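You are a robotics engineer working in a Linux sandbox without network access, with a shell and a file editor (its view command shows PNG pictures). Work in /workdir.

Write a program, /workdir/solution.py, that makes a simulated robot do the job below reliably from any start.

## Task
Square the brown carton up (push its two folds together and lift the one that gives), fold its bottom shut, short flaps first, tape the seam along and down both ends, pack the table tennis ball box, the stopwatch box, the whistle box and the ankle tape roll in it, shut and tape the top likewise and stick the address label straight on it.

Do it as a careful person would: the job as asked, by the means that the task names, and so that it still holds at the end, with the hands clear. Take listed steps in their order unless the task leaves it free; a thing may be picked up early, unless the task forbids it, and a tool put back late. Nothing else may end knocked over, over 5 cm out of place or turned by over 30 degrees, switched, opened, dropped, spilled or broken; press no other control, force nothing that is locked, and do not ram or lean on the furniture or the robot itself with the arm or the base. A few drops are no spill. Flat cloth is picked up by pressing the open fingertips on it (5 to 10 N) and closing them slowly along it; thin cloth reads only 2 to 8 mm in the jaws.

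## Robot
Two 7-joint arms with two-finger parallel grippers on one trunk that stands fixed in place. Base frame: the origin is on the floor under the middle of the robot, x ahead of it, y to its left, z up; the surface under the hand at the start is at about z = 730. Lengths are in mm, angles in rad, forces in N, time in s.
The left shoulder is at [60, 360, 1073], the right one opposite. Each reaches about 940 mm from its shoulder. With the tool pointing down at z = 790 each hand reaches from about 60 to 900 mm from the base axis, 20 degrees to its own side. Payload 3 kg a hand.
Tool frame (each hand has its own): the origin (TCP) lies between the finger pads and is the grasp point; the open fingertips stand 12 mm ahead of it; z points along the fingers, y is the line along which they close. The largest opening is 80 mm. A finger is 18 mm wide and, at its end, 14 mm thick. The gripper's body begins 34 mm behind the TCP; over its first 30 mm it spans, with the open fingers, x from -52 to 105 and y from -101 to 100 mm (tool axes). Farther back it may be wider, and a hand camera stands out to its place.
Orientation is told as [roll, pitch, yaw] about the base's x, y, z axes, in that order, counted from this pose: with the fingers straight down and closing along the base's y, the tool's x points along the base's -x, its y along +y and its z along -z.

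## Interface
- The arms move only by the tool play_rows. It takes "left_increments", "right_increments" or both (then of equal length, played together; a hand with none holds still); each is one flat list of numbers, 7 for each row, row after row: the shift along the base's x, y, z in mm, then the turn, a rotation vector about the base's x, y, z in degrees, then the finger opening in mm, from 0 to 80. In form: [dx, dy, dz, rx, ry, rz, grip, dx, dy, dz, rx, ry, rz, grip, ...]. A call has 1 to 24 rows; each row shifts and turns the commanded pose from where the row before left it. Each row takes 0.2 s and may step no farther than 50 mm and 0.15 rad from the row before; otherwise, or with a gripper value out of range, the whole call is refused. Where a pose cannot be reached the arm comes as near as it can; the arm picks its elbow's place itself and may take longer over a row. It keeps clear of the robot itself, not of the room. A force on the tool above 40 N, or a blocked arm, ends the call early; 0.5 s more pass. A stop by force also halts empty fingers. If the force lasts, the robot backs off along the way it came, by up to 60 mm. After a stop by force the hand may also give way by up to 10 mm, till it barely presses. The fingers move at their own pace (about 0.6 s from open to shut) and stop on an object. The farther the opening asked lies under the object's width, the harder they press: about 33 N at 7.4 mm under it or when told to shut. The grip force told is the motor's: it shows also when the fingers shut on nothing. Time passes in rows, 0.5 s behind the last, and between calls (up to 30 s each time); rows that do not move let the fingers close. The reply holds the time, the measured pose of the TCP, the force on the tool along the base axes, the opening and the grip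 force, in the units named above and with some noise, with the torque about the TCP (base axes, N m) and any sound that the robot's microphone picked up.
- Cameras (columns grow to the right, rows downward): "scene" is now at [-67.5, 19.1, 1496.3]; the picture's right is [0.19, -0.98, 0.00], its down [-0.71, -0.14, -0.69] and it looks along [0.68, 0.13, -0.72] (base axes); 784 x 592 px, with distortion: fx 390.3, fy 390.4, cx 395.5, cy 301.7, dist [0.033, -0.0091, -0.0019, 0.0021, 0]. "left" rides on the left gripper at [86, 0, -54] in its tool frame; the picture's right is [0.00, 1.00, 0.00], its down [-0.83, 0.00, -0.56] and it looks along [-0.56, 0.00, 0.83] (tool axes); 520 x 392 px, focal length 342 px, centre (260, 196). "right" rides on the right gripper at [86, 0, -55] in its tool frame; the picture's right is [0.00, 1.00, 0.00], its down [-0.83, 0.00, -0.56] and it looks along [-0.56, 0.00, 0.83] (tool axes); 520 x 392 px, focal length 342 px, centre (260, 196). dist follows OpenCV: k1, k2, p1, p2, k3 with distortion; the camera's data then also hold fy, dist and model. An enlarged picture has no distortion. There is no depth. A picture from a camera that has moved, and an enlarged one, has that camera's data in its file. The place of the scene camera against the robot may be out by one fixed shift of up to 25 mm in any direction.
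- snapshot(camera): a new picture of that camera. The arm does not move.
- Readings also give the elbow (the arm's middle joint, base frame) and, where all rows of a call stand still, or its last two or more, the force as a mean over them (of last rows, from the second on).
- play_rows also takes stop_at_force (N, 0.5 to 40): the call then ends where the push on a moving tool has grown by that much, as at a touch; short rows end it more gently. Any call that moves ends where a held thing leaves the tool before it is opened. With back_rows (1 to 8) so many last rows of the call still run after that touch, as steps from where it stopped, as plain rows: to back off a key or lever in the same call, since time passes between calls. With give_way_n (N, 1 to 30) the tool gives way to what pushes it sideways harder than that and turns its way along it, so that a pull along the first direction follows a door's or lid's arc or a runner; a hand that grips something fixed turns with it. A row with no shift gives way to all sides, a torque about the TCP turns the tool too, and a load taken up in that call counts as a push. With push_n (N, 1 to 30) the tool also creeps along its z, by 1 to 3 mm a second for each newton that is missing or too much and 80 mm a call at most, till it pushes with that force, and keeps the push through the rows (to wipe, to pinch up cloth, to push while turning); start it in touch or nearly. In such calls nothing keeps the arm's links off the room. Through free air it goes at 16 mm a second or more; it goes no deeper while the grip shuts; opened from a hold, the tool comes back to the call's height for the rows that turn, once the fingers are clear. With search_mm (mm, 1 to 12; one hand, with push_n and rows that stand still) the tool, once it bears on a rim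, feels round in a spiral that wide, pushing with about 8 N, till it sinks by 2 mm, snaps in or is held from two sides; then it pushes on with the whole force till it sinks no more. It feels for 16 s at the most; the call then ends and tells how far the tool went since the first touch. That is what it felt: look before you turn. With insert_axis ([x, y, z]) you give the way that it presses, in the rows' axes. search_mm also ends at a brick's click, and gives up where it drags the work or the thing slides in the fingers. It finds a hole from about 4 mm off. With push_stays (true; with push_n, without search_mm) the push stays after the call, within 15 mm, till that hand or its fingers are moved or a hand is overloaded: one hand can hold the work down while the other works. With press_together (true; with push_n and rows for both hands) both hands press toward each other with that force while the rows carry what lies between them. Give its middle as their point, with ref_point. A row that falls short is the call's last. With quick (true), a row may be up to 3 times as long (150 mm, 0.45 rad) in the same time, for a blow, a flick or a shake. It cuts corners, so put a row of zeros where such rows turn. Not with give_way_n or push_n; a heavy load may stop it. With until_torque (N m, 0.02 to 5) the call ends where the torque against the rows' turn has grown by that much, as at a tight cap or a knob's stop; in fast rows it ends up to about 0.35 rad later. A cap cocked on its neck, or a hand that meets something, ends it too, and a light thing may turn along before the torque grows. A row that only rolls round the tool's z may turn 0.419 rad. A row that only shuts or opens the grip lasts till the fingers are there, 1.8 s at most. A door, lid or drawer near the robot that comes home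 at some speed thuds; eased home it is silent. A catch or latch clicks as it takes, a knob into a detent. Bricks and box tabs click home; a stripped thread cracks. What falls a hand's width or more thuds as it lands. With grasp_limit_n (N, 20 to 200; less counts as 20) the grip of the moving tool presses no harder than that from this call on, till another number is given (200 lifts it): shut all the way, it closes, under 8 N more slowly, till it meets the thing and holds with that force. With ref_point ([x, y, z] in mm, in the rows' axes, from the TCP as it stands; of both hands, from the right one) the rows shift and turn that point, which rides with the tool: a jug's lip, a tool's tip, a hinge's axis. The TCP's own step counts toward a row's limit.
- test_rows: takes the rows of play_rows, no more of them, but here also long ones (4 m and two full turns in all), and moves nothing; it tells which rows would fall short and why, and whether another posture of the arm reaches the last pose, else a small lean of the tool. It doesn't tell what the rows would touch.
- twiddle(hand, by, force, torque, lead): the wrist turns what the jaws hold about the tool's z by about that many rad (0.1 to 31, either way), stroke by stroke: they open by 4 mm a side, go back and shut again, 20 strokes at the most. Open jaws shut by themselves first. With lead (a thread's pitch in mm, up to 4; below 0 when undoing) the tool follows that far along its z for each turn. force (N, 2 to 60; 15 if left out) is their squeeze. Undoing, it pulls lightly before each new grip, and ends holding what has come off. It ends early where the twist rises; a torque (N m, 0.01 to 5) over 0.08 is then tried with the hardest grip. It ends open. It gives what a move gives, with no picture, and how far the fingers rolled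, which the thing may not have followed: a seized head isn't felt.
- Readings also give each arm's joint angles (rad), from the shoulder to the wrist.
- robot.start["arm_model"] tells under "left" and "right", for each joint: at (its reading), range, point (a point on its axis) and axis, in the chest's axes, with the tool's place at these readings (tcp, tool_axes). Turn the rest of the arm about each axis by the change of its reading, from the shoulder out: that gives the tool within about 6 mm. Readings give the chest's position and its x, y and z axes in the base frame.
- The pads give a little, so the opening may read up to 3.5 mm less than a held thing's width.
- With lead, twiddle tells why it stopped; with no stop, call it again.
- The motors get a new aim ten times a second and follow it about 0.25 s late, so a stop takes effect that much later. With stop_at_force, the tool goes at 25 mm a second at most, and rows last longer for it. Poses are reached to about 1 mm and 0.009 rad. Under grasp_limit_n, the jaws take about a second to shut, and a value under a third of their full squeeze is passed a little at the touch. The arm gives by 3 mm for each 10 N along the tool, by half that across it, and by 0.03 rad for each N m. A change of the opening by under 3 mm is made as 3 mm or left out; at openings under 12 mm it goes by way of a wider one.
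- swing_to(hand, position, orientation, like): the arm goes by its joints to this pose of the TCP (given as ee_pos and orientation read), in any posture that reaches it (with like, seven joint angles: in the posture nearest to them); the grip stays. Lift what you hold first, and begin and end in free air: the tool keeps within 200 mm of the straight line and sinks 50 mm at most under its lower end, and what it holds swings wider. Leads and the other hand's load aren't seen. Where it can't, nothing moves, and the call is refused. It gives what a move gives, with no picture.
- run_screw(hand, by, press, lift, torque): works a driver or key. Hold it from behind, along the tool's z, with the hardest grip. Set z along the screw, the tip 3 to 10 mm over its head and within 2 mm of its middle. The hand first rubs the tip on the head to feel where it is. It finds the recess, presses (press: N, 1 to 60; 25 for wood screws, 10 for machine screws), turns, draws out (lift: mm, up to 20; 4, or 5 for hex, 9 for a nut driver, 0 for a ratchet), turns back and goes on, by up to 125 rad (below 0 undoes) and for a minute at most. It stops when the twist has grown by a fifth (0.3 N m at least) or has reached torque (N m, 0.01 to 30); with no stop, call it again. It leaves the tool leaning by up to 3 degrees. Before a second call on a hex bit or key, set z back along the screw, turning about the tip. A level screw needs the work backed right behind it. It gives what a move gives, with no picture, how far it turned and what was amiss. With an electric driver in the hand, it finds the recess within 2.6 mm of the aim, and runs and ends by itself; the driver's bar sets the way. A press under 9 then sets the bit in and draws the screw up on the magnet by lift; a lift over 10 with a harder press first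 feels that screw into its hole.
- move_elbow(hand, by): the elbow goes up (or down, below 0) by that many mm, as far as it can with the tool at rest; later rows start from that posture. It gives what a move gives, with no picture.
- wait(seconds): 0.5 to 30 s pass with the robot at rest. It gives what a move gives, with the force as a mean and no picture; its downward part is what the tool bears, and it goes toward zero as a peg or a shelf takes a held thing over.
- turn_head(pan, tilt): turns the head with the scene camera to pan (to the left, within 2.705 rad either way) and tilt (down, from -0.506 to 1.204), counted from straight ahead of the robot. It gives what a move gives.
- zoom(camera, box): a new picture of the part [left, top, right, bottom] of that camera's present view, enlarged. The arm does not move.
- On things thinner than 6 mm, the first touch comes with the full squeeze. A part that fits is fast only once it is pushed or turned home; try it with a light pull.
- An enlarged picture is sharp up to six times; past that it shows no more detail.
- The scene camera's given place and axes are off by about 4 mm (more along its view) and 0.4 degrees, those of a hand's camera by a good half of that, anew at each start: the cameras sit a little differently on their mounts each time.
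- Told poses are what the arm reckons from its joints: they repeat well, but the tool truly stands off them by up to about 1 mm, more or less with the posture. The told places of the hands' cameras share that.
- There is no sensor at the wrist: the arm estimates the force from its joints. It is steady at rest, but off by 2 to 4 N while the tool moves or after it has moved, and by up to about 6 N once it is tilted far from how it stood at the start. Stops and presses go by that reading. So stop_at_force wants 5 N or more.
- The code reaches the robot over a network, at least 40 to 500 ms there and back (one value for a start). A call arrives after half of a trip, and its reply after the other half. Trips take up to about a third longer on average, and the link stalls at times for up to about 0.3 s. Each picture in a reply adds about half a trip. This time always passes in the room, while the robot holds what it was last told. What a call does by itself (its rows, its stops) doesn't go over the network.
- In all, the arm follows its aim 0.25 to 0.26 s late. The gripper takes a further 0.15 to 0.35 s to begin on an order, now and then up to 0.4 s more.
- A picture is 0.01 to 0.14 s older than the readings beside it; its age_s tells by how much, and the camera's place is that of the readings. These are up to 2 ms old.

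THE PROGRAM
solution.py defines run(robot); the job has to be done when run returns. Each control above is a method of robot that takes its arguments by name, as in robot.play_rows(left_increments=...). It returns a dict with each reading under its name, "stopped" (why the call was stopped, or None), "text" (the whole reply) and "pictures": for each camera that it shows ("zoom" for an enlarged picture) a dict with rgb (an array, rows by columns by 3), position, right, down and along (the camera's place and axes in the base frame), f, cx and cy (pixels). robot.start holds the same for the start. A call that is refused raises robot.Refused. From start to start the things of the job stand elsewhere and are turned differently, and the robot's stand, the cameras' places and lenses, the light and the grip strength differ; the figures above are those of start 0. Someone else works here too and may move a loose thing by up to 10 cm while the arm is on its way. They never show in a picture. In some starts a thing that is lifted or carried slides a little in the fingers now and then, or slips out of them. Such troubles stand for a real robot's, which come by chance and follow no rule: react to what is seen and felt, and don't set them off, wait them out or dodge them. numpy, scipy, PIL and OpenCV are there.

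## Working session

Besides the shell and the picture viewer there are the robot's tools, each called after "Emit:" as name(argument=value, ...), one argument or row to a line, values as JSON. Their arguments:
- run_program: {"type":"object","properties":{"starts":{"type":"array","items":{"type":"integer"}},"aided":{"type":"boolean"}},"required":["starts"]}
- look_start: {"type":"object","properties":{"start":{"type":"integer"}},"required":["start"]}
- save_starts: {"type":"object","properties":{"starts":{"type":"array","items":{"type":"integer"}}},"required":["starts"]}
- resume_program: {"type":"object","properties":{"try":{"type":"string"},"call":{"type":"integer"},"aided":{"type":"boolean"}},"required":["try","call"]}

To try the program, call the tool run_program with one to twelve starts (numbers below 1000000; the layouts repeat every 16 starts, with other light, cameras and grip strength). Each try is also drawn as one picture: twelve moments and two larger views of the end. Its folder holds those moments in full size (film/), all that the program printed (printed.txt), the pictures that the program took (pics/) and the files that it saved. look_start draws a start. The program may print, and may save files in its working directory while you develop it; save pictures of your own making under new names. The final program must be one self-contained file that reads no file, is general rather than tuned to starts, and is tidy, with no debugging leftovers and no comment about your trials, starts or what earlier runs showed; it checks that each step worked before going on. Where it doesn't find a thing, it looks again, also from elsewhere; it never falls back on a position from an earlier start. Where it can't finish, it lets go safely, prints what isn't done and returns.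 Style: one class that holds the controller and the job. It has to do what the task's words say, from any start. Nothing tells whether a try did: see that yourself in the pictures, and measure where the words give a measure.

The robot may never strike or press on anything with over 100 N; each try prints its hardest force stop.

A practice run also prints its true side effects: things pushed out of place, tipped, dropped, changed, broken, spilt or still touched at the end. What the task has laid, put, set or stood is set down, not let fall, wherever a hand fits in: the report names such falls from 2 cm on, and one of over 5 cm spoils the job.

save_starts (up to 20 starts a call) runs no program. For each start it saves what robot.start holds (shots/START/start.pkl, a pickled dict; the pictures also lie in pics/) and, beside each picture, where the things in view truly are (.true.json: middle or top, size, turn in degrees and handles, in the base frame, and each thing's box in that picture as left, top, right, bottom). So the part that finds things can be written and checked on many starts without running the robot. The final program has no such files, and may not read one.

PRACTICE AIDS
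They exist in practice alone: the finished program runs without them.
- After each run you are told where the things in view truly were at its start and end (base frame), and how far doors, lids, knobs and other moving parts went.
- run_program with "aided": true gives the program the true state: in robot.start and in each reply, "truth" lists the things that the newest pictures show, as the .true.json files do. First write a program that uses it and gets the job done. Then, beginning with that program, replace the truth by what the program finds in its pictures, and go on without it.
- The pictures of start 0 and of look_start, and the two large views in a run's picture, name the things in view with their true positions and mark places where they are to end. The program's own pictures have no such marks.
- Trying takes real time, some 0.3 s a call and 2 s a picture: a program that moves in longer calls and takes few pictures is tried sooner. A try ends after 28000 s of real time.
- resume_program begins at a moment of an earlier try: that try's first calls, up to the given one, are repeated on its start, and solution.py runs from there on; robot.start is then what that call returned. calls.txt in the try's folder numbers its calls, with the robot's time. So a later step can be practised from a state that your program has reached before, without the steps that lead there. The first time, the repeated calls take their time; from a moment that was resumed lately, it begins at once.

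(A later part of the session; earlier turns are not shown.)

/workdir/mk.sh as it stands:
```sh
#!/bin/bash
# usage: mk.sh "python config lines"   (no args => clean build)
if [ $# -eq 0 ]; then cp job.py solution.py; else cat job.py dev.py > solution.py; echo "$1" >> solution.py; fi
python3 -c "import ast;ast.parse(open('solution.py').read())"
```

Emit:
run_program(
  starts=[45,46,47,48,49,50,51,52,53,55],
  aided=true,
)

```text
start 45: the program ran to its end; ended at 27 s after 18 calls; force stops 0; side effects: none; picture: runs/068_start45/film.png
truly, at the start (base frame, mm): brown carton middle [575.0, -24.0, 732.0], turned -104.0 degrees; table tennis ball box middle [624.0, 233.0, 761.0], turned -86.0 degrees; brown carton inside top [532.0, -13.0, 813.0], turned -104.0 degrees; stopwatch box middle [547.0, 182.0, 755.0], turned -86.0 degrees; whistle box middle [544.0, 292.0, 754.0], turned -86.0 degrees; ankle tape roll middle [473.0, 257.0, 759.0], turned -86.0 degrees; address label middle [745.0, 231.0, 805.0], turned -104.0 degrees; gear board middle [549.0, 228.0, 735.0], turned -86.0 degrees; brown carton back top flap middle [624.0, -201.0, 741.0], turned to 0.0 degrees (shut 90.0, open 0.0); brown carton back wall middle [536.0, -179.0, 741.0], turned to 178.0 degrees (shut 90.0, open 0.0); brown carton front top flap middle [664.0, -46.0, 732.0], turned to 0.0 degrees (shut 90.0, open 0.0); blue plug middle [713.0, 404.0, 737.0], turned 90.0 degrees; brown carton left top flap middle [667.0, -16.0, 738.0], turned to 0.0 degrees (shut 90.0, open 0.0); blue plug middle [713.0, 436.0, 737.0], turned 90.0 degrees; yellow plug middle [713.0, 464.0, 737.0], turned 90.0 degrees; brown carton left wall middle [583.0, 5.0, 738.0], turned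 to 2.0 degrees (shut 90.0, open 0.0)
truly, at the end (base frame, mm): brown carton middle [575.0, -24.0, 732.0], turned -104.0 degrees; table tennis ball box middle [624.0, 233.0, 761.0], turned -86.0 degrees; brown carton inside top [532.0, -13.0, 813.0], turned -104.0 degrees; stopwatch box middle [547.0, 182.0, 755.0], turned -86.0 degrees; whistle box middle [544.0, 292.0, 754.0], turned -86.0 degrees; ankle tape roll middle [473.0, 257.0, 759.0], turned -86.0 degrees; address label middle [745.0, 231.0, 805.0], turned -104.0 degrees; red tape gun middle [609.0, -407.0, 769.0], turned -4.0 degrees; gear board middle [549.0, 228.0, 735.0], turned -86.0 degrees; brown carton right bottom flap middle [444.0, -186.0, 735.0], turned to -0.0 degrees (shut 90.0, open 0.0); brown carton right wall middle [528.0, -208.0, 735.0], turned to 2.0 degrees (shut 90.0, open 0.0); brown carton back bottom flap middle [447.0, -156.0, 741.0], turned to 0.0 degrees (shut 90.0, open 0.0); brown carton back wall middle [536.0, -179.0, 741.0], turned to 178.0 degrees (shut 90.0, open 0.0); tape gun board middle [615.0, -413.0, 735.0], turned -94.0 degrees; brown carton right top flap middle [613.0, -229.0, 735.0], turned to -0.0 degrees (shut 90.0, open 0.0); brown carton back top flap middle [624.0, -201.0, 741.0], turned to 0.0 degrees (shut 90.0, open 0.0)
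truly, parts that move: brown carton back top flap turns from 90 (shut) to 0 (open) degrees: 0 at the start, 0 to 0 on the way, 0 at the end; brown carton back wall turns from 90 (shut) to 0 (open) degrees: 178 at the start, 178 to 178 on the way, 178 at the end; brown carton front top flap turns from 90 (shut) to 0 (open) degrees: 0 at the start, 0 to 0 on the way, 0 at the end; brown carton left top flap turns from 90 (shut) to 0 (open) degrees: 0 at the start, 0 to 0 on the way, 0 at the end; brown carton left wall turns from 90 (shut) to 0 (open) degrees: 2 at the start, 2 to 2 on the way, 2 at the end; brown carton back bottom flap turns from 90 (shut) to 0 (open) degrees: 0 at the start, 0 to 0 on the way, 0 at the end; brown carton front bottom flap turns from 90 (shut) to 0 (open) degrees: 0 at the start, 0 to 0 on the way, 0 at the end; brown carton right bottom flap turns from 90 (shut) to 0 (open) degrees: -0 at the start, -0 to -0 on the way, -0 at the end

start 46: the program ran to its end; ended at 26 s after 18 calls; force stops 0; side effects: none; picture: runs/068_start46/film.png
truly, at the start (base frame, mm): brown carton middle [631.0, 143.0, 732.0], turned -82.0 degrees; table tennis ball box middle [587.0, 327.0, 761.0], turned -179.0 degrees; brown carton inside top [586.0, 136.0, 813.0], turned -82.0 degrees; stopwatch box middle [540.0, 406.0, 755.0], turned -179.0 degrees; whistle box middle [650.0, 404.0, 754.0], turned -179.0 degrees; ankle tape roll middle [618.0, 477.0, 759.0], turned -179.0 degrees; address label middle [771.0, 297.0, 805.0], turned -66.0 degrees; gear board middle [585.0, 402.0, 735.0], turned -179.0 degrees; brown carton back bottom flap middle [563.0, -29.0, 741.0], turned to 0.0 degrees (shut 90.0, open 0.0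); brown carton back wall middle [654.0, -16.0, 741.0], turned to 178.0 degrees (shut 90.0, open 0.0); brown carton right bottom flap middle [571.0, -58.0, 735.0], turned to -0.0 degrees (shut 90.0, open 0.0); brown carton front bottom flap middle [540.0, 129.0, 732.0], turned to 0.0 degrees (shut 90.0, open 0.0); brown carton left bottom flap middle [540.0, 160.0, 738.0], turned to 0.0 degrees (shut 90.0, open 0.0); brown carton left wall middle [626.0, 172.0, 738.0], turned to 2.0 degrees (shut 90.0, open 0.0); brown carton back top flap middle [744.0, -2.0, 741.0], turned to 0.0 degrees (shut 90.0, open 0.0); brown carton front top flap middle [721.0, 156.0, 732.0], turned to 0.0 degrees (shut 90.0, open 0.0)
truly, at the end (base frame, mm): brown carton middle [631.0, 143.0, 732.0], turned -82.0 degrees; table tennis ball box middle [587.0, 327.0, 761.0], turned -179.0 degrees; brown carton inside top [586.0, 136.0, 813.0], turned -82.0 degrees; stopwatch box middle [540.0, 406.0, 755.0], turned -179.0 degrees; whistle box middle [650.0, 404.0, 754.0], turned -179.0 degrees; ankle tape roll middle [618.0, 477.0, 759.0], turned -179.0 degrees; address label middle [771.0, 297.0, 805.0], turned -66.0 degrees; gear board middle [585.0, 402.0, 735.0], turned -179.0 degrees; brown carton left bottom flap middle [540.0, 160.0, 738.0], turned to 0.0 degrees (shut 90.0, open 0.0); red tape gun middle [665.0, -363.0, 769.0], turned -9.0 degrees; tape gun board middle [670.0, -369.0, 735.0], turned -99.0 degrees; brown carton front bottom flap middle [540.0, 129.0, 732.0], turned to 0.0 degrees (shut 90.0, open 0.0); brown carton left wall middle [626.0, 172.0, 738.0], turned to 2.0 degrees (shut 90.0, open 0.0)
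truly, parts that move: brown carton back bottom flap turns from 90 (shut) to 0 (open) degrees: 0 at the start, 0 to 0 on the way, 0 at the end; brown carton back wall turns from 90 (shut) to 0 (open) degrees: 178 at the start, 178 to 178 on the way, 178 at the end; brown carton right bottom flap turns from 90 (shut) to 0 (open) degrees: -0 at the start, -0 to -0 on the way, -0 at the end; brown carton front bottom flap turns from 90 (shut) to 0 (open) degrees: 0 at the start, 0 to 0 on the way, 0 at the end; brown carton left bottom flap turns from 90 (shut) to 0 (open) degrees: 0 at the start, 0 to 0 on the way, 0 at the end; brown carton left wall turns from 90 (shut) to 0 (open) degrees: 2 at the start, 2 to 2 on the way, 2 at the end; brown carton back top flap turns from 90 (shut) to 0 (open) degrees: 0 at the start, 0 to 0 on the way, 0 at the end; brown carton front top flap turns from 90 (shut) to 0 (open) degrees: 0 at the start, 0 to 0 on the way, 0 at the end

start 47: the program ran to its end; ended at 29 s after 18 calls; force stops 0; side effects: none; picture: runs/068_start47/film.png
truly, at the start (base frame, mm): brown carton middle [458.0, 55.0, 732.0], turned -90.0 degrees; table tennis ball box middle [465.0, 287.0, 761.0], turned -90.0 degrees; brown carton inside top [414.0, 55.0, 813.0], turned -90.0 degrees; stopwatch box middle [385.0, 242.0, 755.0], turned -90.0 degrees; whistle box middle [390.0, 352.0, 754.0], turned -90.0 degrees; ankle tape roll middle [316.0, 322.0, 759.0], turned -90.0 degrees; address label middle [608.0, 295.0, 805.0], turned -75.0 degrees; brown carton back top flap middle [549.0, -105.0, 741.0], turned to 0.0 degrees (shut 90.0, open 0.0); brown carton back wall middle [458.0, -104.0, 741.0], turned to 178.0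 degrees (shut 90.0, open 0.0); brown carton front top flap middle [550.0, 55.0, 732.0], turned to 0.0 degrees (shut 90.0, open 0.0); brown carton left top flap middle [546.0, 85.0, 738.0], turned to 0.0 degrees (shut 90.0, open 0.0); brown carton left wall middle [458.0, 86.0, 738.0], turned to 2.0 degrees (shut 90.0, open 0.0); carton leaflet middle [800.0, -68.0, 863.0], turned -93.0 degrees; brown carton back bottom flap middle [367.0, -104.0, 741.0], turned to 0.0 degrees (shut 90.0, open 0.0); red tape gun middle [466.0, -298.0, 769.0], turned -3.0 degrees; brown carton front bottom flap middle [367.0, 56.0, 732.0], turned to 0.0 degrees (shut 90.0, open 0.0)
truly, at the end (base frame, mm): brown carton middle [458.0, 55.0, 732.0], turned -90.0 degrees; table tennis ball box middle [465.0, 287.0, 761.0], turned -90.0 degrees; brown carton inside top [414.0, 55.0, 813.0], turned -90.0 degrees; stopwatch box middle [385.0, 242.0, 755.0], turned -90.0 degrees; whistle box middle [390.0, 352.0, 754.0], turned -90.0 degrees; ankle tape roll middle [316.0, 322.0, 759.0], turned -90.0 degrees; address label middle [608.0, 295.0, 805.0], turned -75.0 degrees; red tape gun middle [466.0, -298.0, 769.0], turned -3.0 degrees; tape gun board middle [472.0, -304.0, 735.0], turned -93.0 degrees; gear board middle [390.0, 287.0, 735.0], turned -90.0 degrees; label feeder middle [633.0, 302.0, 767.0], turned -75.0 degrees; blue plug middle [563.0, 454.0, 737.0], turned 90.0 degrees; blue plug middle [563.0, 486.0, 737.0], turned 90.0 degrees; brown carton right wall middle [458.0, -135.0, 735.0], turned to 2.0 degrees (shut 90.0, open 0.0); yellow plug middle [563.0, 514.0, 737.0], turned 90.0 degrees; brown carton back wall middle [458.0, -104.0, 741.0], turned to 178.0 degrees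 (shut 90.0, open 0.0)
truly, parts that move: brown carton back top flap turns from 90 (shut) to 0 (open) degrees: 0 at the start, 0 to 0 on the way, 0 at the end; brown carton back wall turns from 90 (shut) to 0 (open) degrees: 178 at the start, 178 to 178 on the way, 178 at the end; brown carton front top flap turns from 90 (shut) to 0 (open) degrees: 0 at the start, 0 to 0 on the way, 0 at the end; brown carton left top flap turns from 90 (shut) to 0 (open) degrees: 0 at the start, 0 to 0 on the way, 0 at the end; brown carton left wall turns from 90 (shut) to 0 (open) degrees: 2 at the start, 2 to 2 on the way, 2 at the end; brown carton back bottom flap turns from 90 (shut) to 0 (open) degrees: 0 at the start, 0 to 0 on the way, 0 at the end; brown carton front bottom flap turns from 90 (shut) to 0 (open) degrees: 0 at the start, 0 to 0 on the way, 0 at the end; brown carton left bottom flap turns from 90 (shut) to 0 (open) degrees: 0 at the start, 0 to 0 on the way, 0 at the end

start 48: the program ran to its end; ended at 30 s after 18 calls; force stops 0; side effects: none; picture: runs/068_start48/film.png
truly, at the start (base frame, mm): brown carton middle [569.0, 23.0, 732.0], turned -92.0 degrees; table tennis ball box middle [531.0, 422.0, 761.0], turned 3.0 degrees; brown carton inside top [525.0, 24.0, 813.0], turned -92.0 degrees; stopwatch box middle [580.0, 345.0, 755.0], turned 3.0 degrees; whistle box middle [470.0, 344.0, 754.0], turned 3.0 degrees; ankle tape roll middle [504.0, 272.0, 759.0], turned 3.0 degrees; address label middle [732.0, 255.0, 805.0], turned -88.0 degrees; brown carton back wall middle [564.0, -137.0, 741.0], turned to 178.0 degrees (shut 90.0, open 0.0); brown carton back bottom flap middle [473.0, -134.0, 741.0],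 turned to 0.0 degrees (shut 90.0, open 0.0); brown carton front bottom flap middle [478.0, 26.0, 732.0], turned to 0.0 degrees (shut 90.0, open 0.0); brown carton left wall middle [570.0, 53.0, 738.0], turned to 2.0 degrees (shut 90.0, open 0.0); brown carton left bottom flap middle [483.0, 56.0, 738.0], turned to 0.0 degrees (shut 90.0, open 0.0); brown carton back top flap middle [655.0, -140.0, 741.0], turned to 0.0 degrees (shut 90.0, open 0.0); brown carton front top flap middle [661.0, 20.0, 732.0], turned to 0.0 degrees (shut 90.0, open 0.0); brown carton left top flap middle [658.0, 50.0, 738.0], turned to 0.0 degrees (shut 90.0, open 0.0); gear board middle [535.0, 347.0, 735.0], turned 3.0 degrees
truly, at the end (base frame, mm): brown carton middle [569.0, 23.0, 732.0], turned -92.0 degrees; table tennis ball box middle [531.0, 422.0, 761.0], turned 3.0 degrees; brown carton inside top [525.0, 24.0, 813.0], turned -92.0 degrees; stopwatch box middle [580.0, 345.0, 755.0], turned 3.0 degrees; whistle box middle [470.0, 344.0, 754.0], turned 3.0 degrees; ankle tape roll middle [504.0, 272.0, 759.0], turned 3.0 degrees; address label middle [732.0, 255.0, 805.0], turned -88.0 degrees; gear board middle [535.0, 347.0, 735.0], turned 3.0 degrees; red tape gun middle [607.0, -352.0, 769.0], turned 3.0 degrees; tape gun board middle [614.0, -357.0, 735.0], turned -87.0 degrees; brown carton right bottom flap middle [476.0, -165.0, 735.0], turned to -0.0 degrees (shut 90.0, open 0.0); brown carton back bottom flap middle [473.0, -134.0, 741.0], turned to 0.0 degrees (shut 90.0, open 0.0); brown carton right wall middle [563.0, -168.0, 735.0], turned to 2.0 degrees (shut 90.0, open 0.0); brown carton back wall middle [564.0, -137.0, 741.0], turned to 178.0 degrees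 (shut 90.0, open 0.0); brown carton right top flap middle [651.0, -170.0, 735.0], turned to -0.0 degrees (shut 90.0, open 0.0); brown carton left bottom flap middle [483.0, 56.0, 738.0], turned to 0.0 degrees (shut 90.0, open 0.0)
truly, parts that move: brown carton back wall turns from 90 (shut) to 0 (open) degrees: 178 at the start, 178 to 178 on the way, 178 at the end; brown carton back bottom flap turns from 90 (shut) to 0 (open) degrees: 0 at the start, 0 to 0 on the way, 0 at the end; brown carton front bottom flap turns from 90 (shut) to 0 (open) degrees: 0 at the start, 0 to 0 on the way, 0 at the end; brown carton left wall turns from 90 (shut) to 0 (open) degrees: 2 at the start, 2 to 2 on the way, 2 at the end; brown carton left bottom flap turns from 90 (shut) to 0 (open) degrees: 0 at the start, 0 to 0 on the way, 0 at the end; brown carton back top flap turns from 90 (shut) to 0 (open) degrees: 0 at the start, 0 to 0 on the way, 0 at the end; brown carton front top flap turns from 90 (shut) to 0 (open) degrees: 0 at the start, 0 to 0 on the way, 0 at the end; brown carton left top flap turns from 90 (shut) to 0 (open) degrees: 0 at the start, 0 to 0 on the way, 0 at the end

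start 49: the program ran to its end; ended at 29 s after 19 calls; force stops 0; side effects: none; picture: runs/068_start49/film.png
truly, at the start (base frame, mm): brown carton middle [658.0, 55.0, 732.0], turned -90.0 degrees; table tennis ball box middle [514.0, 314.0, 761.0], turned 95.0 degrees; brown carton inside top [613.0, 55.0, 813.0], turned -90.0 degrees; stopwatch box middle [590.0, 366.0, 755.0], turned 95.0 degrees; whistle box middle [595.0, 256.0, 754.0], turned 95.0 degrees; ankle tape roll middle [666.0, 293.0, 759.0], turned 95.0 degrees; address label middle [797.0, 295.0, 805.0], turned -90.0 degrees; brown carton back bottom flap middle [567.0, -105.0, 741.0], turned to 0.0 degrees (shut 90.0, open 0.0); brown carton front bottom flap middle [567.0, 55.0, 732.0], turned to 0.0 degrees (shut 90.0, open 0.0); brown carton back wall middle [658.0, -105.0, 741.0], turned to 178.0 degrees (shut 90.0, open 0.0); brown carton left bottom flap middle [571.0, 85.0, 738.0], turned to 0.0 degrees (shut 90.0, open 0.0); gear board middle [589.0, 321.0, 735.0], turned 95.0 degrees; brown carton left wall middle [658.0, 85.0, 738.0], turned to 2.0 degrees (shut 90.0, open 0.0); brown carton back top flap middle [749.0, -105.0, 741.0], turned to 0.0 degrees (shut 90.0, open 0.0); brown carton front top flap middle [749.0, 55.0, 732.0], turned to 0.0 degrees (shut 90.0, open 0.0); brown carton left top flap middle [745.0, 85.0, 738.0], turned to 0.0 degrees (shut 90.0, open 0.0)
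truly, at the end (base frame, mm): brown carton middle [658.0, 55.0, 732.0], turned -90.0 degrees; table tennis ball box middle [514.0, 314.0, 761.0], turned 95.0 degrees; brown carton inside top [613.0, 55.0, 813.0], turned -90.0 degrees; stopwatch box middle [590.0, 366.0, 755.0], turned 95.0 degrees; whistle box middle [595.0, 256.0, 754.0], turned 95.0 degrees; ankle tape roll middle [666.0, 293.0, 759.0], turned 95.0 degrees; address label middle [797.0, 295.0, 805.0], turned -90.0 degrees; gear board middle [589.0, 321.0, 735.0], turned 95.0 degrees; red tape gun middle [661.0, -335.0, 769.0], turned 0.0 degrees; tape gun board middle [668.0, -340.0, 735.0], turned -90.0 degrees; brown carton right bottom flap middle [571.0, -135.0, 735.0], turned to -0.0 degrees (shut 90.0, open 0.0); brown carton back bottom flap middle [567.0, -105.0, 741.0], turned to 0.0 degrees (shut 90.0, open 0.0); brown carton left bottom flap middle [571.0, 85.0, 738.0], turned to 0.0 degrees (shut 90.0, open 0.0); brown carton right wall middle [658.0, -135.0, 735.0], turned to 2.0 degrees (shut 90.0, open 0.0)
truly, parts that move: brown carton back bottom flap turns from 90 (shut) to 0 (open) degrees: 0 at the start, 0 to 0 on the way, 0 at the end; brown carton front bottom flap turns from 90 (shut) to 0 (open) degrees: 0 at the start, 0 to 0 on the way, 0 at the end; brown carton back wall turns from 90 (shut) to 0 (open) degrees: 178 at the start, 178 to 178 on the way, 178 at the end; brown carton left bottom flap turns from 90 (shut) to 0 (open) degrees: 0 at the start, 0 to 0 on the way, 0 at the end; brown carton left wall turns from 90 (shut) to 0 (open) degrees: 2 at the start, 2 to 2 on the way, 2 at the end; brown carton back top flap turns from 90 (shut) to 0 (open) degrees: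 0 at the start, 0 to 0 on the way, 0 at the end; brown carton front top flap turns from 90 (shut) to 0 (open) degrees: 0 at the start, 0 to 0 on the way, 0 at the end; brown carton left top flap turns from 90 (shut) to 0 (open) degrees: 0 at the start, 0 to 0 on the way, 0 at the end

start 50: the program ran to its end; ended at 30 s after 19 calls; force stops 0; side effects: none; picture: runs/068_start50/film.png
truly, at the start (base frame, mm): brown carton middle [566.0, -68.0, 732.0], turned 17.0 degrees; table tennis ball box middle [549.0, 274.0, 761.0], turned -175.0 degrees; brown carton inside top [579.0, -111.0, 813.0], turned 17.0 degrees; stopwatch box middle [498.0, 350.0, 755.0], turned -175.0 degrees; whistle box middle [608.0, 355.0, 754.0], turned -175.0 degrees; ankle tape roll middle [571.0, 426.0, 759.0], turned -175.0 degrees; address label middle [735.0, 213.0, 805.0], turned -68.0 degrees; brown carton left bottom flap middle [563.0, -161.0, 738.0], turned to 0.0 degrees (shut 90.0, open 0.0); brown carton front bottom flap middle [593.0, -156.0, 732.0], turned to 0.0 degrees (shut 90.0, open 0.0); brown carton left wall middle [537.0, -77.0, 738.0], turned to 2.0 degrees (shut 90.0, open 0.0); gear board middle [543.0, 349.0, 735.0], turned -175.0 degrees; red tape gun middle [617.0, -356.0, 769.0], turned -8.0 degrees; brown carton left top flap middle [511.0, 6.0, 738.0], turned to 0.0 degrees (shut 90.0, open 0.0); brown carton front top flap middle [539.0, 19.0, 732.0], turned to 0.0 degrees (shut 90.0, open 0.0); brown carton back bottom flap middle [746.0, -108.0, 741.0], turned to 0.0 degrees (shut 90.0, open 0.0); tape gun board middle [623.0, -362.0, 735.0], turned -98.0 degrees
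truly, at the end (base frame, mm): brown carton middle [566.0, -68.0, 732.0], turned 17.0 degrees; table tennis ball box middle [549.0, 274.0, 761.0], turned -175.0 degrees; brown carton inside top [579.0, -111.0, 813.0], turned 17.0 degrees; stopwatch box middle [498.0, 350.0, 755.0], turned -175.0 degrees; whistle box middle [608.0, 355.0, 754.0], turned -175.0 degrees; ankle tape roll middle [571.0, 426.0, 759.0], turned -175.0 degrees; address label middle [735.0, 213.0, 805.0], turned -68.0 degrees; gear board middle [543.0, 349.0, 735.0], turned -175.0 degrees; red tape gun middle [617.0, -356.0, 769.0], turned -8.0 degrees; tape gun board middle [623.0, -362.0, 735.0], turned -98.0 degrees; brown carton left bottom flap middle [563.0, -161.0, 738.0], turned to 0.0 degrees (shut 90.0, open 0.0); brown carton front bottom flap middle [593.0, -156.0, 732.0], turned to 0.0 degrees (shut 90.0, open 0.0); brown carton left wall middle [537.0, -77.0, 738.0], turned to 2.0 degrees (shut 90.0, open 0.0); blue plug middle [713.0, 404.0, 737.0], turned 90.0 degrees; blue plug middle [713.0, 436.0, 737.0], turned 90.0 degrees
truly, parts that move: brown carton left bottom flap turns from 90 (shut) to 0 (open) degrees: 0 at the start, 0 to 0 on the way, 0 at the end; brown carton front bottom flap turns from 90 (shut) to 0 (open) degrees: 0 at the start, 0 to 0 on the way, 0 at the end; brown carton left wall turns from 90 (shut) to 0 (open) degrees: 2 at the start, 2 to 2 on the way, 2 at the end; brown carton left top flap turns from 90 (shut) to 0 (open) degrees: 0 at the start, 0 to 0 on the way, 0 at the end; brown carton front top flap turns from 90 (shut) to 0 (open) degrees: 0 at the start, 0 to 0 on the way, 0 at the end; brown carton back bottom flap turns from 90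 (shut) to 0 (open) degrees: 0 at the start, 0 to 0 on the way, 0 at the end; brown carton back top flap turns from 90 (shut) to 0 (open) degrees: 0 at the start, 0 to 0 on the way, 0 at the end; brown carton right top flap turns from 90 (shut) to 0 (open) degrees: -0 at the start, -0 to -0 on the way, -0 at the end

start 51: the program ran to its end; ended at 29 s after 19 calls; force stops 0; side effects: none; picture: runs/068_start51/film.png
truly, at the start (base frame, mm): brown carton middle [573.0, 62.0, 732.0], turned -75.0 degrees; table tennis ball box middle [614.0, 326.0, 761.0], turned -86.0 degrees; brown carton inside top [530.0, 51.0, 813.0], turned -75.0 degrees; stopwatch box middle [537.0, 276.0, 755.0], turned -86.0 degrees; whistle box middle [535.0, 386.0, 754.0], turned -86.0 degrees; ankle tape roll middle [463.0, 352.0, 759.0], turned -86.0 degrees; address label middle [736.0, 272.0, 805.0], turned -108.0 degrees; gear board middle [539.0, 322.0, 735.0], turned -86.0 degrees; brown carton back top flap middle [702.0, -69.0, 741.0], turned to 0.0 degrees (shut 90.0, open 0.0); brown carton back wall middle [614.0, -92.0, 741.0], turned to 178.0 degrees (shut 90.0, open 0.0); brown carton front top flap middle [661.0, 86.0, 732.0], turned to 0.0 degrees (shut 90.0, open 0.0); brown carton left top flap middle [650.0, 114.0, 738.0], turned to 0.0 degrees (shut 90.0, open 0.0); brown carton left wall middle [565.0, 91.0, 738.0], turned to 2.0 degrees (shut 90.0, open 0.0); brown carton back bottom flap middle [525.0, -116.0, 741.0], turned to 0.0 degrees (shut 90.0, open 0.0); blue plug middle [713.0, 454.0, 737.0], turned 90.0 degrees; blue plug middle [713.0, 486.0, 737.0], turned 90.0 degrees
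truly, at the end (base frame, mm): brown carton middle [573.0, 62.0, 732.0], turned -75.0 degrees; table tennis ball box middle [614.0, 326.0, 761.0], turned -86.0 degrees; brown carton inside top [530.0, 51.0, 813.0], turned -75.0 degrees; stopwatch box middle [537.0, 276.0, 755.0], turned -86.0 degrees; whistle box middle [535.0, 386.0, 754.0], turned -86.0 degrees; ankle tape roll middle [463.0, 352.0, 759.0], turned -86.0 degrees; address label middle [736.0, 272.0, 805.0], turned -108.0 degrees; gear board middle [539.0, 322.0, 735.0], turned -86.0 degrees; red tape gun middle [615.0, -359.0, 769.0], turned 3.0 degrees; tape gun board middle [622.0, -364.0, 735.0], turned -87.0 degrees; brown carton right bottom flap middle [537.0, -144.0, 735.0], turned to -0.0 degrees (shut 90.0, open 0.0); brown carton back bottom flap middle [525.0, -116.0, 741.0], turned to 0.0 degrees (shut 90.0, open 0.0); brown carton left bottom flap middle [481.0, 69.0, 738.0], turned to 0.0 degrees (shut 90.0, open 0.0); brown carton left wall middle [565.0, 91.0, 738.0], turned to 2.0 degrees (shut 90.0, open 0.0); brown carton back wall middle [614.0, -92.0, 741.0], turned to 178.0 degrees (shut 90.0, open 0.0)
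truly, parts that move: brown carton back top flap turns from 90 (shut) to 0 (open) degrees: 0 at the start, 0 to 0 on the way, 0 at the end; brown carton back wall turns from 90 (shut) to 0 (open) degrees: 178 at the start, 178 to 178 on the way, 178 at the end; brown carton front top flap turns from 90 (shut) to 0 (open) degrees: 0 at the start, 0 to 0 on the way, 0 at the end; brown carton left top flap turns from 90 (shut) to 0 (open) degrees: 0 at the start, 0 to 0 on the way, 0 at the end; brown carton left wall turns from 90 (shut) to 0 (open) degrees: 2 at the start, 2 to 2 on the way, 2 at the end; brown carton back bottom flap turns from 90 (shut) to 0 (open) degrees: 0 at the start, 0 to 0 on the way, 0 at the end; brown carton front bottom flap turns from 90 (shut) to 0 (open) degrees: 0 at the start, 0 to 0 on the way, 0 at the end; brown carton left bottom flap turns from 90 (shut) to 0 (open) degrees: 0 at the start, 0 to 0 on the way, 0 at the end

start 52: the program ran to its end; ended at 29 s after 18 calls; force stops 0; side effects: none; picture: runs/068_start52/film.png
truly, at the start (base frame, mm): brown carton middle [410.0, 133.0, 732.0], turned -94.0 degrees; table tennis ball box middle [324.0, 408.0, 761.0], turned 85.0 degrees; brown carton inside top [365.0, 136.0, 813.0], turned -94.0 degrees; stopwatch box middle [408.0, 445.0, 755.0], turned 85.0 degrees; whistle box middle [393.0, 336.0, 754.0], turned 85.0 degrees; ankle tape roll middle [469.0, 359.0, 759.0], turned 85.0 degrees; address label middle [589.0, 260.0, 805.0], turned -70.0 degrees; brown carton left top flap middle [499.0, 158.0, 738.0], turned to 0.0 degrees (shut 90.0, open 0.0); brown carton front top flap middle [501.0, 127.0, 732.0], turned to 0.0 degrees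 (shut 90.0, open 0.0); brown carton left wall middle [412.0, 163.0, 738.0], turned to 2.0 degrees (shut 90.0, open 0.0); brown carton back top flap middle [491.0, -32.0, 741.0], turned to 0.0 degrees (shut 90.0, open 0.0); brown carton back wall middle [400.0, -27.0, 741.0], turned to 178.0 degrees (shut 90.0, open 0.0); brown carton left bottom flap middle [324.0, 168.0, 738.0], turned to 0.0 degrees (shut 90.0, open 0.0); gear board middle [399.0, 401.0, 735.0], turned 85.0 degrees; brown carton front bottom flap middle [319.0, 139.0, 732.0], turned to 0.0 degrees (shut 90.0, open 0.0); brown carton back bottom flap middle [309.0, -21.0, 741.0], turned to 0.0 degrees (shut 90.0, open 0.0)
truly, at the end (base frame, mm): brown carton middle [410.0, 133.0, 732.0], turned -94.0 degrees; table tennis ball box middle [324.0, 408.0, 761.0], turned 85.0 degrees; brown carton inside top [365.0, 136.0, 813.0], turned -94.0 degrees; stopwatch box middle [408.0, 445.0, 755.0], turned 85.0 degrees; whistle box middle [393.0, 336.0, 754.0], turned 85.0 degrees; ankle tape roll middle [469.0, 359.0, 759.0], turned 85.0 degrees; address label middle [589.0, 260.0, 805.0], turned -70.0 degrees; red tape gun middle [471.0, -337.0, 769.0], turned 4.0 degrees; tape gun board middle [478.0, -341.0, 735.0], turned -86.0 degrees; gear board middle [399.0, 401.0, 735.0], turned 85.0 degrees; label feeder middle [613.0, 269.0, 767.0], turned -70.0 degrees; brown carton left wall middle [412.0, 163.0, 738.0], turned to 2.0 degrees (shut 90.0, open 0.0); blue plug middle [563.0, 454.0, 737.0], turned 90.0 degrees; brown carton left top flap middle [499.0, 158.0, 738.0], turned to 0.0 degrees (shut 90.0, open 0.0); blue plug middle [563.0, 486.0, 737.0], turned 90.0 degrees; brown carton left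 bottom flap middle [324.0, 168.0, 738.0], turned to 0.0 degrees (shut 90.0, open 0.0)
truly, parts that move: brown carton left top flap turns from 90 (shut) to 0 (open) degrees: 0 at the start, 0 to 0 on the way, 0 at the end; brown carton front top flap turns from 90 (shut) to 0 (open) degrees: 0 at the start, 0 to 0 on the way, 0 at the end; brown carton left wall turns from 90 (shut) to 0 (open) degrees: 2 at the start, 2 to 2 on the way, 2 at the end; brown carton back top flap turns from 90 (shut) to 0 (open) degrees: 0 at the start, 0 to 0 on the way, 0 at the end; brown carton back wall turns from 90 (shut) to 0 (open) degrees: 178 at the start, 178 to 178 on the way, 178 at the end; brown carton left bottom flap turns from 90 (shut) to 0 (open) degrees: 0 at the start, 0 to 0 on the way, 0 at the end; brown carton front bottom flap turns from 90 (shut) to 0 (open) degrees: 0 at the start, 0 to 0 on the way, 0 at the end; brown carton back bottom flap turns from 90 (shut) to 0 (open) degrees: 0 at the start, 0 to 0 on the way, 0 at the end

start 53: the program ran to its end; ended at 28 s after 19 calls; force stops 0; side effects: none; picture: runs/068_start53/film.png
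truly, at the start (base frame, mm): brown carton middle [608.0, 5.0, 732.0], turned -90.0 degrees; table tennis ball box middle [633.0, 260.0, 761.0], turned -90.0 degrees; brown carton inside top [563.0, 5.0, 813.0], turned -90.0 degrees; stopwatch box middle [553.0, 215.0, 755.0], turned -90.0 degrees; whistle box middle [558.0, 325.0, 754.0], turned -90.0 degrees; ankle tape roll middle [484.0, 295.0, 759.0], turned -90.0 degrees; address label middle [747.0, 245.0, 805.0], turned -90.0 degrees; brown carton front bottom flap middle [517.0, 5.0, 732.0], turned to 0.0 degrees (shut 90.0, open 0.0); brown carton left bottom flap middle [521.0, 35.0, 738.0], turned to 0.0 degrees (shut 90.0, open 0.0); brown carton left wall middle [608.0, 35.0, 738.0], turned to 2.0 degrees (shut 90.0, open 0.0); brown carton back bottom flap middle [517.0, -155.0, 741.0], turned to 0.0 degrees (shut 90.0, open 0.0); brown carton back wall middle [608.0, -155.0, 741.0], turned to 178.0 degrees (shut 90.0, open 0.0); brown carton right bottom flap middle [521.0, -185.0, 735.0], turned to -0.0 degrees (shut 90.0, open 0.0); brown carton front top flap middle [699.0, 5.0, 732.0], turned to 0.0 degrees (shut 90.0, open 0.0); brown carton left top flap middle [695.0, 35.0, 738.0], turned to 0.0 degrees (shut 90.0, open 0.0); brown carton back top flap middle [699.0, -155.0, 741.0], turned to 0.0 degrees (shut 90.0, open 0.0)
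truly, at the end (base frame, mm): brown carton middle [608.0, 5.0, 732.0], turned -90.0 degrees; table tennis ball box middle [633.0, 260.0, 761.0], turned -90.0 degrees; brown carton inside top [563.0, 5.0, 813.0], turned -90.0 degrees; stopwatch box middle [553.0, 215.0, 755.0], turned -90.0 degrees; whistle box middle [558.0, 325.0, 754.0], turned -90.0 degrees; ankle tape roll middle [484.0, 295.0, 759.0], turned -90.0 degrees; address label middle [747.0, 245.0, 805.0], turned -90.0 degrees; red tape gun middle [611.0, -385.0, 769.0], turned 0.0 degrees; gear board middle [558.0, 260.0, 735.0], turned -90.0 degrees; brown carton right bottom flap middle [521.0, -185.0, 735.0], turned to -0.0 degrees (shut 90.0, open 0.0); brown carton back bottom flap middle [517.0, -155.0, 741.0], turned to 0.0 degrees (shut 90.0, open 0.0); tape gun board middle [618.0, -390.0, 735.0], turned -90.0 degrees; brown carton back wall middle [608.0, -155.0, 741.0], turned to 178.0 degrees (shut 90.0, open 0.0); blue plug middle [713.0, 404.0, 737.0], turned 90.0 degrees; blue plug middle [713.0, 436.0, 737.0], turned 90.0 degrees
truly, parts that move: brown carton front bottom flap turns from 90 (shut) to 0 (open) degrees: 0 at the start, 0 to 0 on the way, 0 at the end; brown carton left bottom flap turns from 90 (shut) to 0 (open) degrees: 0 at the start, 0 to 0 on the way, 0 at the end; brown carton left wall turns from 90 (shut) to 0 (open) degrees: 2 at the start, 2 to 2 on the way, 2 at the end; brown carton back bottom flap turns from 90 (shut) to 0 (open) degrees: 0 at the start, 0 to 0 on the way, 0 at the end; brown carton back wall turns from 90 (shut) to 0 (open) degrees: 178 at the start, 178 to 178 on the way, 178 at the end; brown carton right bottom flap turns from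 90 (shut) to 0 (open) degrees: -0 at the start, -0 to -0 on the way, -0 at the end; brown carton front top flap turns from 90 (shut) to 0 (open) degrees: 0 at the start, 0 to 0 on the way, 0 at the end; brown carton left top flap turns from 90 (shut) to 0 (open) degrees: 0 at the start, 0 to 0 on the way, 0 at the end

start 55: the program ran to its end; ended at 26 s after 19 calls; force stops 0; side effects: none; picture: runs/068_start55/film.png
truly, at the start (base frame, mm): brown carton middle [535.0, 53.0, 732.0], turned -80.0 degrees; table tennis ball box middle [518.0, 293.0, 761.0], turned -95.0 degrees; brown carton inside top [491.0, 45.0, 813.0], turned -80.0 degrees; stopwatch box middle [435.0, 256.0, 755.0], turned -95.0 degrees; whistle box middle [449.0, 365.0, 754.0], turned -95.0 degrees; ankle tape roll middle [373.0, 342.0, 759.0], turned -95.0 degrees; address label middle [671.0, 261.0, 805.0], turned -90.0 degrees; gear board middle [444.0, 300.0, 735.0], turned -95.0 degrees; carton leaflet middle [882.0, -57.0, 863.0], turned -81.0 degrees; brown carton back top flap middle [652.0, -88.0, 741.0], turned to 0.0 degrees (shut 90.0, open 0.0); brown carton front top flap middle [625.0, 69.0, 732.0], turned to 0.0 degrees (shut 90.0, open 0.0); brown carton left top flap middle [616.0, 98.0, 738.0], turned to 0.0 degrees (shut 90.0, open 0.0); brown carton back wall middle [562.0, -104.0, 741.0], turned to 178.0 degrees (shut 90.0, open 0.0); blue plug middle [613.0, 454.0, 737.0], turned 90.0 degrees; brown carton left wall middle [529.0, 83.0, 738.0], turned to 2.0 degrees (shut 90.0, open 0.0); blue plug middle [613.0, 486.0, 737.0], turned 90.0 degrees
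truly, at the end (base frame, mm): brown carton middle [535.0, 53.0, 732.0], turned -80.0 degrees; table tennis ball box middle [518.0, 293.0, 761.0], turned -95.0 degrees; brown carton inside top [491.0, 45.0, 813.0], turned -80.0 degrees; stopwatch box middle [435.0, 256.0, 755.0], turned -95.0 degrees; whistle box middle [449.0, 365.0, 754.0], turned -95.0 degrees; ankle tape roll middle [373.0, 342.0, 759.0], turned -95.0 degrees; address label middle [671.0, 261.0, 805.0], turned -90.0 degrees; red tape gun middle [511.0, -328.0, 769.0], turned 2.0 degrees; gear board middle [444.0, 300.0, 735.0], turned -95.0 degrees; tape gun board middle [517.0, -333.0, 735.0], turned -88.0 degrees; brown carton right bottom flap middle [481.0, -149.0, 735.0], turned to -0.0 degrees (shut 90.0, open 0.0); brown carton back bottom flap middle [472.0, -120.0, 741.0], turned to 0.0 degrees (shut 90.0, open 0.0); blue plug middle [613.0, 454.0, 737.0], turned 90.0 degrees; label feeder middle [697.0, 261.0, 767.0], turned -90.0 degrees; blue plug middle [613.0, 486.0, 737.0], turned 90.0 degrees; brown carton right wall middle [568.0, -134.0, 735.0], turned to 2.0 degrees (shut 90.0, open 0.0)
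truly, parts that move: brown carton back top flap turns from 90 (shut) to 0 (open) degrees: 0 at the start, 0 to 0 on the way, 0 at the end; brown carton front top flap turns from 90 (shut) to 0 (open) degrees: 0 at the start, 0 to 0 on the way, 0 at the end; brown carton left top flap turns from 90 (shut) to 0 (open) degrees: 0 at the start, 0 to 0 on the way, 0 at the end; brown carton back wall turns from 90 (shut) to 0 (open) degrees: 178 at the start, 178 to 178 on the way, 178 at the end; brown carton left wall turns from 90 (shut) to 0 (open) degrees: 2 at the start, 2 to 2 on the way, 2 at the end; brown carton back bottom flap turns from 90 (shut) to 0 (open) degrees: 0 at the start, 0 to 0 on the way, 0 at the end; brown carton front bottom flap turns from 90 (shut) to 0 (open) degrees: 0 at the start, 0 to 0 on the way, 0 at the end; brown carton right bottom flap turns from 90 (shut) to 0 (open) degrees: -0 at the start, -0 to -0 on the way, -0 at the end
```

```bash
cd /workdir && tail -12 runs/068_start45/out.txt | cut -c1-200
```

```text
  File "solution.py", line 1336, in work
    if not any(self.attempt(name, step) for _ in range(4)):
           ~~~^^^^^^^^^^^^^^^^^^^^^^^^^^^^^^^^^^^^^^^^^^^^
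  File "solution.py", line 1336, in <genexpr>
    if not any(self.attempt(name, step) for _ in range(4)):
               ~~~~~~~~~~~~^^^^^^^^^^^^
  File "solution.py", line 1465, in attempt
    pickle.dump((s.key(),name,s.robot.n,{k:(tuple(v) if k=='overview' else v) for k,v in vars(s).items() if k not in('robot','state','keep','skip','cur')}),open('stage.pkl','ab'))
                                            ~~~~~^^^
TypeError: 'NoneType' object is not iterable

END t26.9 real26
```

```bash
cd /workdir && sed -i "s/(tuple(v) if k=='overview' else v)/(tuple(v) if k=='overview' and v else v)/" dev.py && ./mk.sh "FAILS=4"
```

```text
(no output)
```

Emit:
run_program(
  starts=[45,46,47],
  aided=true,
)

```text
start 45: the program ran to its end; ended at 779 s after 427 calls; force stops 0; side effects: none; picture: runs/069_start45/film.png
truly, at the start (base frame, mm): brown carton middle [575.0, -24.0, 732.0], turned -104.0 degrees; table tennis ball box middle [624.0, 233.0, 761.0], turned -86.0 degrees; brown carton inside top [532.0, -13.0, 813.0], turned -104.0 degrees; stopwatch box middle [547.0, 182.0, 755.0], turned -86.0 degrees; whistle box middle [544.0, 292.0, 754.0], turned -86.0 degrees; ankle tape roll middle [473.0, 257.0, 759.0], turned -86.0 degrees; address label middle [745.0, 231.0, 805.0], turned -104.0 degrees; gear board middle [549.0, 228.0, 735.0], turned -86.0 degrees; brown carton back top flap middle [624.0, -201.0, 741.0], turned to 0.0 degrees (shut 90.0, open 0.0); brown carton back wall middle [536.0, -179.0, 741.0], turned to 178.0 degrees (shut 90.0, open 0.0); brown carton front top flap middle [664.0, -46.0, 732.0], turned to 0.0 degrees (shut 90.0, open 0.0); blue plug middle [713.0, 404.0, 737.0], turned 90.0 degrees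; brown carton left top flap middle [667.0, -16.0, 738.0], turned to 0.0 degrees (shut 90.0, open 0.0); blue plug middle [713.0, 436.0, 737.0], turned 90.0 degrees; yellow plug middle [713.0, 464.0, 737.0], turned 90.0 degrees; brown carton left wall middle [583.0, 5.0, 738.0], turned to 2.0 degrees (shut 90.0, open 0.0)
truly, at the end (base frame, mm): brown carton middle [551.0, -7.0, 782.0], turned 21.0 degrees; table tennis ball box middle [498.0, -117.0, 758.0], turned -69.0 degrees; address label middle [567.0, -49.0, 835.0], turned -69.0 degrees; brown carton left top flap middle [514.0, -109.0, 829.0], turned to 90.0 degrees (shut 90.0, open 0.0); brown carton back top flap middle [595.0, -122.0, 833.0], turned to 90.2 degrees (shut 90.0, open 0.0); brown carton left wall middle [476.0, -124.0, 782.0], turned to 90.0 degrees (shut 90.0, open 0.0); red tape gun middle [610.0, -406.0, 769.0], turned -3.0 degrees; gear board middle [549.0, 228.0, 735.0], turned -86.0 degrees; brown carton back wall middle [609.0, -160.0, 782.0], turned to 90.0 degrees (shut 90.0, open 0.0); tape gun board middle [615.0, -413.0, 735.0], turned -94.0 degrees; brown carton front top flap middle [565.0, -45.0, 833.0], turned to 90.3 degrees (shut 90.0, open 0.0); brown carton right top flap middle [646.0, -58.0, 829.0], turned to 90.0 degrees (shut 90.0, open 0.0); blue plug middle [713.0, 404.0, 737.0], turned 90.0 degrees; blue plug middle [713.0, 436.0, 737.0], turned 90.0 degrees
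truly, parts that move: brown carton back top flap turns from 90 (shut) to 0 (open) degrees: 0 at the start, -10.5 to 90.3 on the way, 90.2 at the end; brown carton back wall turns from 90 (shut) to 0 (open) degrees: 178 at the start, 45 to 178 on the way, 90 at the end; brown carton front top flap turns from 90 (shut) to 0 (open) degrees: 0 at the start, -2.7 to 90.3 on the way, 90.3 at the end; brown carton left top flap turns from 90 (shut) to 0 (open) degrees: 0 at the start, -1.5 to 121.6 on the way, 90 at the end; brown carton left wall turns from 90 (shut) to 0 (open) degrees: 2 at the start, 2 to 135 on the way, 90 at the end; brown carton back bottom flap turns from 90 (shut) to 0 (open) degrees: 0 at the start, -5.1 to 90.3 on the way, 90 at the end; brown carton front bottom flap turns from 90 (shut) to 0 (open) degrees: 0 at the start, -0.4 to 90.3 on the way, 90 at the end; brown carton right bottom flap turns from 90 (shut) to 0 (open) degrees: -0 at the start, -0 to 122.4 on the way, 89.7 at the end

start 46: the program ran to its end; ended at 794 s after 470 calls; force stops 0; side effects: none; picture: runs/069_start46/film.png
truly, at the start (base frame, mm): brown carton middle [631.0, 143.0, 732.0], turned -82.0 degrees; table tennis ball box middle [587.0, 327.0, 761.0], turned -179.0 degrees; brown carton inside top [586.0, 136.0, 813.0], turned -82.0 degrees; stopwatch box middle [540.0, 406.0, 755.0], turned -179.0 degrees; whistle box middle [650.0, 404.0, 754.0], turned -179.0 degrees; ankle tape roll middle [618.0, 477.0, 759.0], turned -179.0 degrees; address label middle [771.0, 297.0, 805.0], turned -66.0 degrees; gear board middle [585.0, 402.0, 735.0], turned -179.0 degrees; brown carton back bottom flap middle [563.0, -29.0,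 741.0], turned to 0.0 degrees (shut 90.0, open 0.0); brown carton back wall middle [654.0, -16.0, 741.0], turned to 178.0 degrees (shut 90.0, open 0.0); brown carton right bottom flap middle [571.0, -58.0, 735.0], turned to -0.0 degrees (shut 90.0, open 0.0); brown carton front bottom flap middle [540.0, 129.0, 732.0], turned to 0.0 degrees (shut 90.0, open 0.0); brown carton left bottom flap middle [540.0, 160.0, 738.0], turned to 0.0 degrees (shut 90.0, open 0.0); brown carton left wall middle [626.0, 172.0, 738.0], turned to 2.0 degrees (shut 90.0, open 0.0); brown carton back top flap middle [744.0, -2.0, 741.0], turned to 0.0 degrees (shut 90.0, open 0.0); brown carton front top flap middle [721.0, 156.0, 732.0], turned to 0.0 degrees (shut 90.0, open 0.0)
truly, at the end (base frame, mm): brown carton middle [553.0, 49.0, 782.0], turned 21.0 degrees; address label middle [568.0, 5.0, 835.0], turned -69.0 degrees; gear board middle [585.0, 402.0, 735.0], turned -179.0 degrees; brown carton left top flap middle [516.0, -53.0, 829.0], turned to 90.0 degrees (shut 90.0, open 0.0); brown carton back top flap middle [597.0, -65.0, 833.0], turned to 90.2 degrees (shut 90.0, open 0.0); red tape gun middle [667.0, -363.0, 769.0], turned -8.0 degrees; brown carton left wall middle [478.0, -67.0, 782.0], turned to 90.0 degrees (shut 90.0, open 0.0); brown carton back wall middle [612.0, -103.0, 782.0], turned to 90.0 degrees (shut 90.0, open 0.0); tape gun board middle [670.0, -369.0, 735.0], turned -99.0 degrees; brown carton front top flap middle [568.0, 11.0, 833.0], turned to 90.3 degrees (shut 90.0, open 0.0); brown carton left bottom flap middle [516.0, -53.0, 735.0], turned to 89.7 degrees (shut 90.0, open 0.0)
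truly, parts that move: brown carton back bottom flap turns from 90 (shut) to 0 (open) degrees: 0 at the start, -4.6 to 90.3 on the way, 90 at the end; brown carton back wall turns from 90 (shut) to 0 (open) degrees: 178 at the start, 45 to 178 on the way, 90 at the end; brown carton right bottom flap turns from 90 (shut) to 0 (open) degrees: -0 at the start, -0 to 122.5 on the way, 89.7 at the end; brown carton front bottom flap turns from 90 (shut) to 0 (open) degrees: 0 at the start, -0.6 to 90.3 on the way, 90 at the end; brown carton left bottom flap turns from 90 (shut) to 0 (open) degrees: 0 at the start, 0 to 122.7 on the way, 89.7 at the end; brown carton left wall turns from 90 (shut) to 0 (open) degrees: 2 at the start, 2 to 135 on the way, 90 at the end; brown carton back top flap turns from 90 (shut) to 0 (open) degrees: 0 at the start, -9.9 to 90.3 on the way, 90.2 at the end; brown carton front top flap turns from 90 (shut) to 0 (open) degrees: 0 at the start, -2.5 to 90.3 on the way, 90.3 at the end

start 47: the program ran to its end; ended at 929 s after 479 calls; force stops 0; side effects: none; picture: runs/069_start47/film.png
truly, at the start (base frame, mm): brown carton middle [458.0, 55.0, 732.0], turned -90.0 degrees; table tennis ball box middle [465.0, 287.0, 761.0], turned -90.0 degrees; brown carton inside top [414.0, 55.0, 813.0], turned -90.0 degrees; stopwatch box middle [385.0, 242.0, 755.0], turned -90.0 degrees; whistle box middle [390.0, 352.0, 754.0], turned -90.0 degrees; ankle tape roll middle [316.0, 322.0, 759.0], turned -90.0 degrees; address label middle [608.0, 295.0, 805.0], turned -75.0 degrees; brown carton back top flap middle [549.0, -105.0, 741.0], turned to 0.0 degrees (shut 90.0, open 0.0); brown carton back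 wall middle [458.0, -104.0, 741.0], turned to 178.0 degrees (shut 90.0, open 0.0); brown carton front top flap middle [550.0, 55.0, 732.0], turned to 0.0 degrees (shut 90.0, open 0.0); brown carton left top flap middle [546.0, 85.0, 738.0], turned to 0.0 degrees (shut 90.0, open 0.0); brown carton left wall middle [458.0, 86.0, 738.0], turned to 2.0 degrees (shut 90.0, open 0.0); carton leaflet middle [800.0, -68.0, 863.0], turned -93.0 degrees; brown carton back bottom flap middle [367.0, -104.0, 741.0], turned to 0.0 degrees (shut 90.0, open 0.0); red tape gun middle [466.0, -298.0, 769.0], turned -3.0 degrees; brown carton front bottom flap middle [367.0, 56.0, 732.0], turned to 0.0 degrees (shut 90.0, open 0.0)
truly, at the end (base frame, mm): brown carton middle [514.0, 45.0, 782.0], turned 27.0 degrees; table tennis ball box middle [473.0, -69.0, 758.0], turned -63.0 degrees; address label middle [531.0, 3.0, 835.0], turned -63.0 degrees; red tape gun middle [471.0, -313.0, 769.0], turned 2.0 degrees; tape gun board middle [477.0, -319.0, 735.0], turned -89.0 degrees; gear board middle [390.0, 312.0, 735.0], turned -90.0 degrees; brown carton left top flap middle [488.0, -61.0, 829.0], turned to 90.0 degrees (shut 90.0, open 0.0); label feeder middle [633.0, 301.0, 767.0], turned -75.0 degrees; brown carton back top flap middle [570.0, -64.0, 833.0], turned to 90.2 degrees (shut 90.0, open 0.0); blue plug middle [563.0, 454.0, 737.0], turned 90.0 degrees; brown carton left wall middle [452.0, -79.0, 782.0], turned to 90.1 degrees (shut 90.0, open 0.0); blue plug middle [563.0, 486.0, 737.0], turned 90.0 degrees; brown carton back wall middle [588.0, -100.0, 782.0], turned to 89.9 degrees (shut 90.0, open 0.0); yellow plug middle [563.0, 514.0, 737.0], turned 90.0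 degrees; brown carton front top flap middle [532.0, 9.0, 833.0], turned to 90.2 degrees (shut 90.0, open 0.0); yellow plug middle [563.0, 546.0, 737.0], turned 90.0 degrees
truly, parts that move: brown carton back top flap turns from 90 (shut) to 0 (open) degrees: 0 at the start, -10.4 to 90.3 on the way, 90.2 at the end; brown carton back wall turns from 90 (shut) to 0 (open) degrees: 178 at the start, 45 to 178 on the way, 89.9 at the end; brown carton front top flap turns from 90 (shut) to 0 (open) degrees: 0 at the start, -2.6 to 90.3 on the way, 90.2 at the end; brown carton left top flap turns from 90 (shut) to 0 (open) degrees: 0 at the start, -1.5 to 121.3 on the way, 90 at the end; brown carton left wall turns from 90 (shut) to 0 (open) degrees: 2 at the start, 2 to 135 on the way, 90.1 at the end; brown carton back bottom flap turns from 90 (shut) to 0 (open) degrees: 0 at the start, -4.3 to 90.3 on the way, 90 at the end; brown carton front bottom flap turns from 90 (shut) to 0 (open) degrees: 0 at the start, -1.7 to 90.3 on the way, 90 at the end; brown carton left bottom flap turns from 90 (shut) to 0 (open) degrees: 0 at the start, 0 to 122.7 on the way, 89.7 at the end
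```

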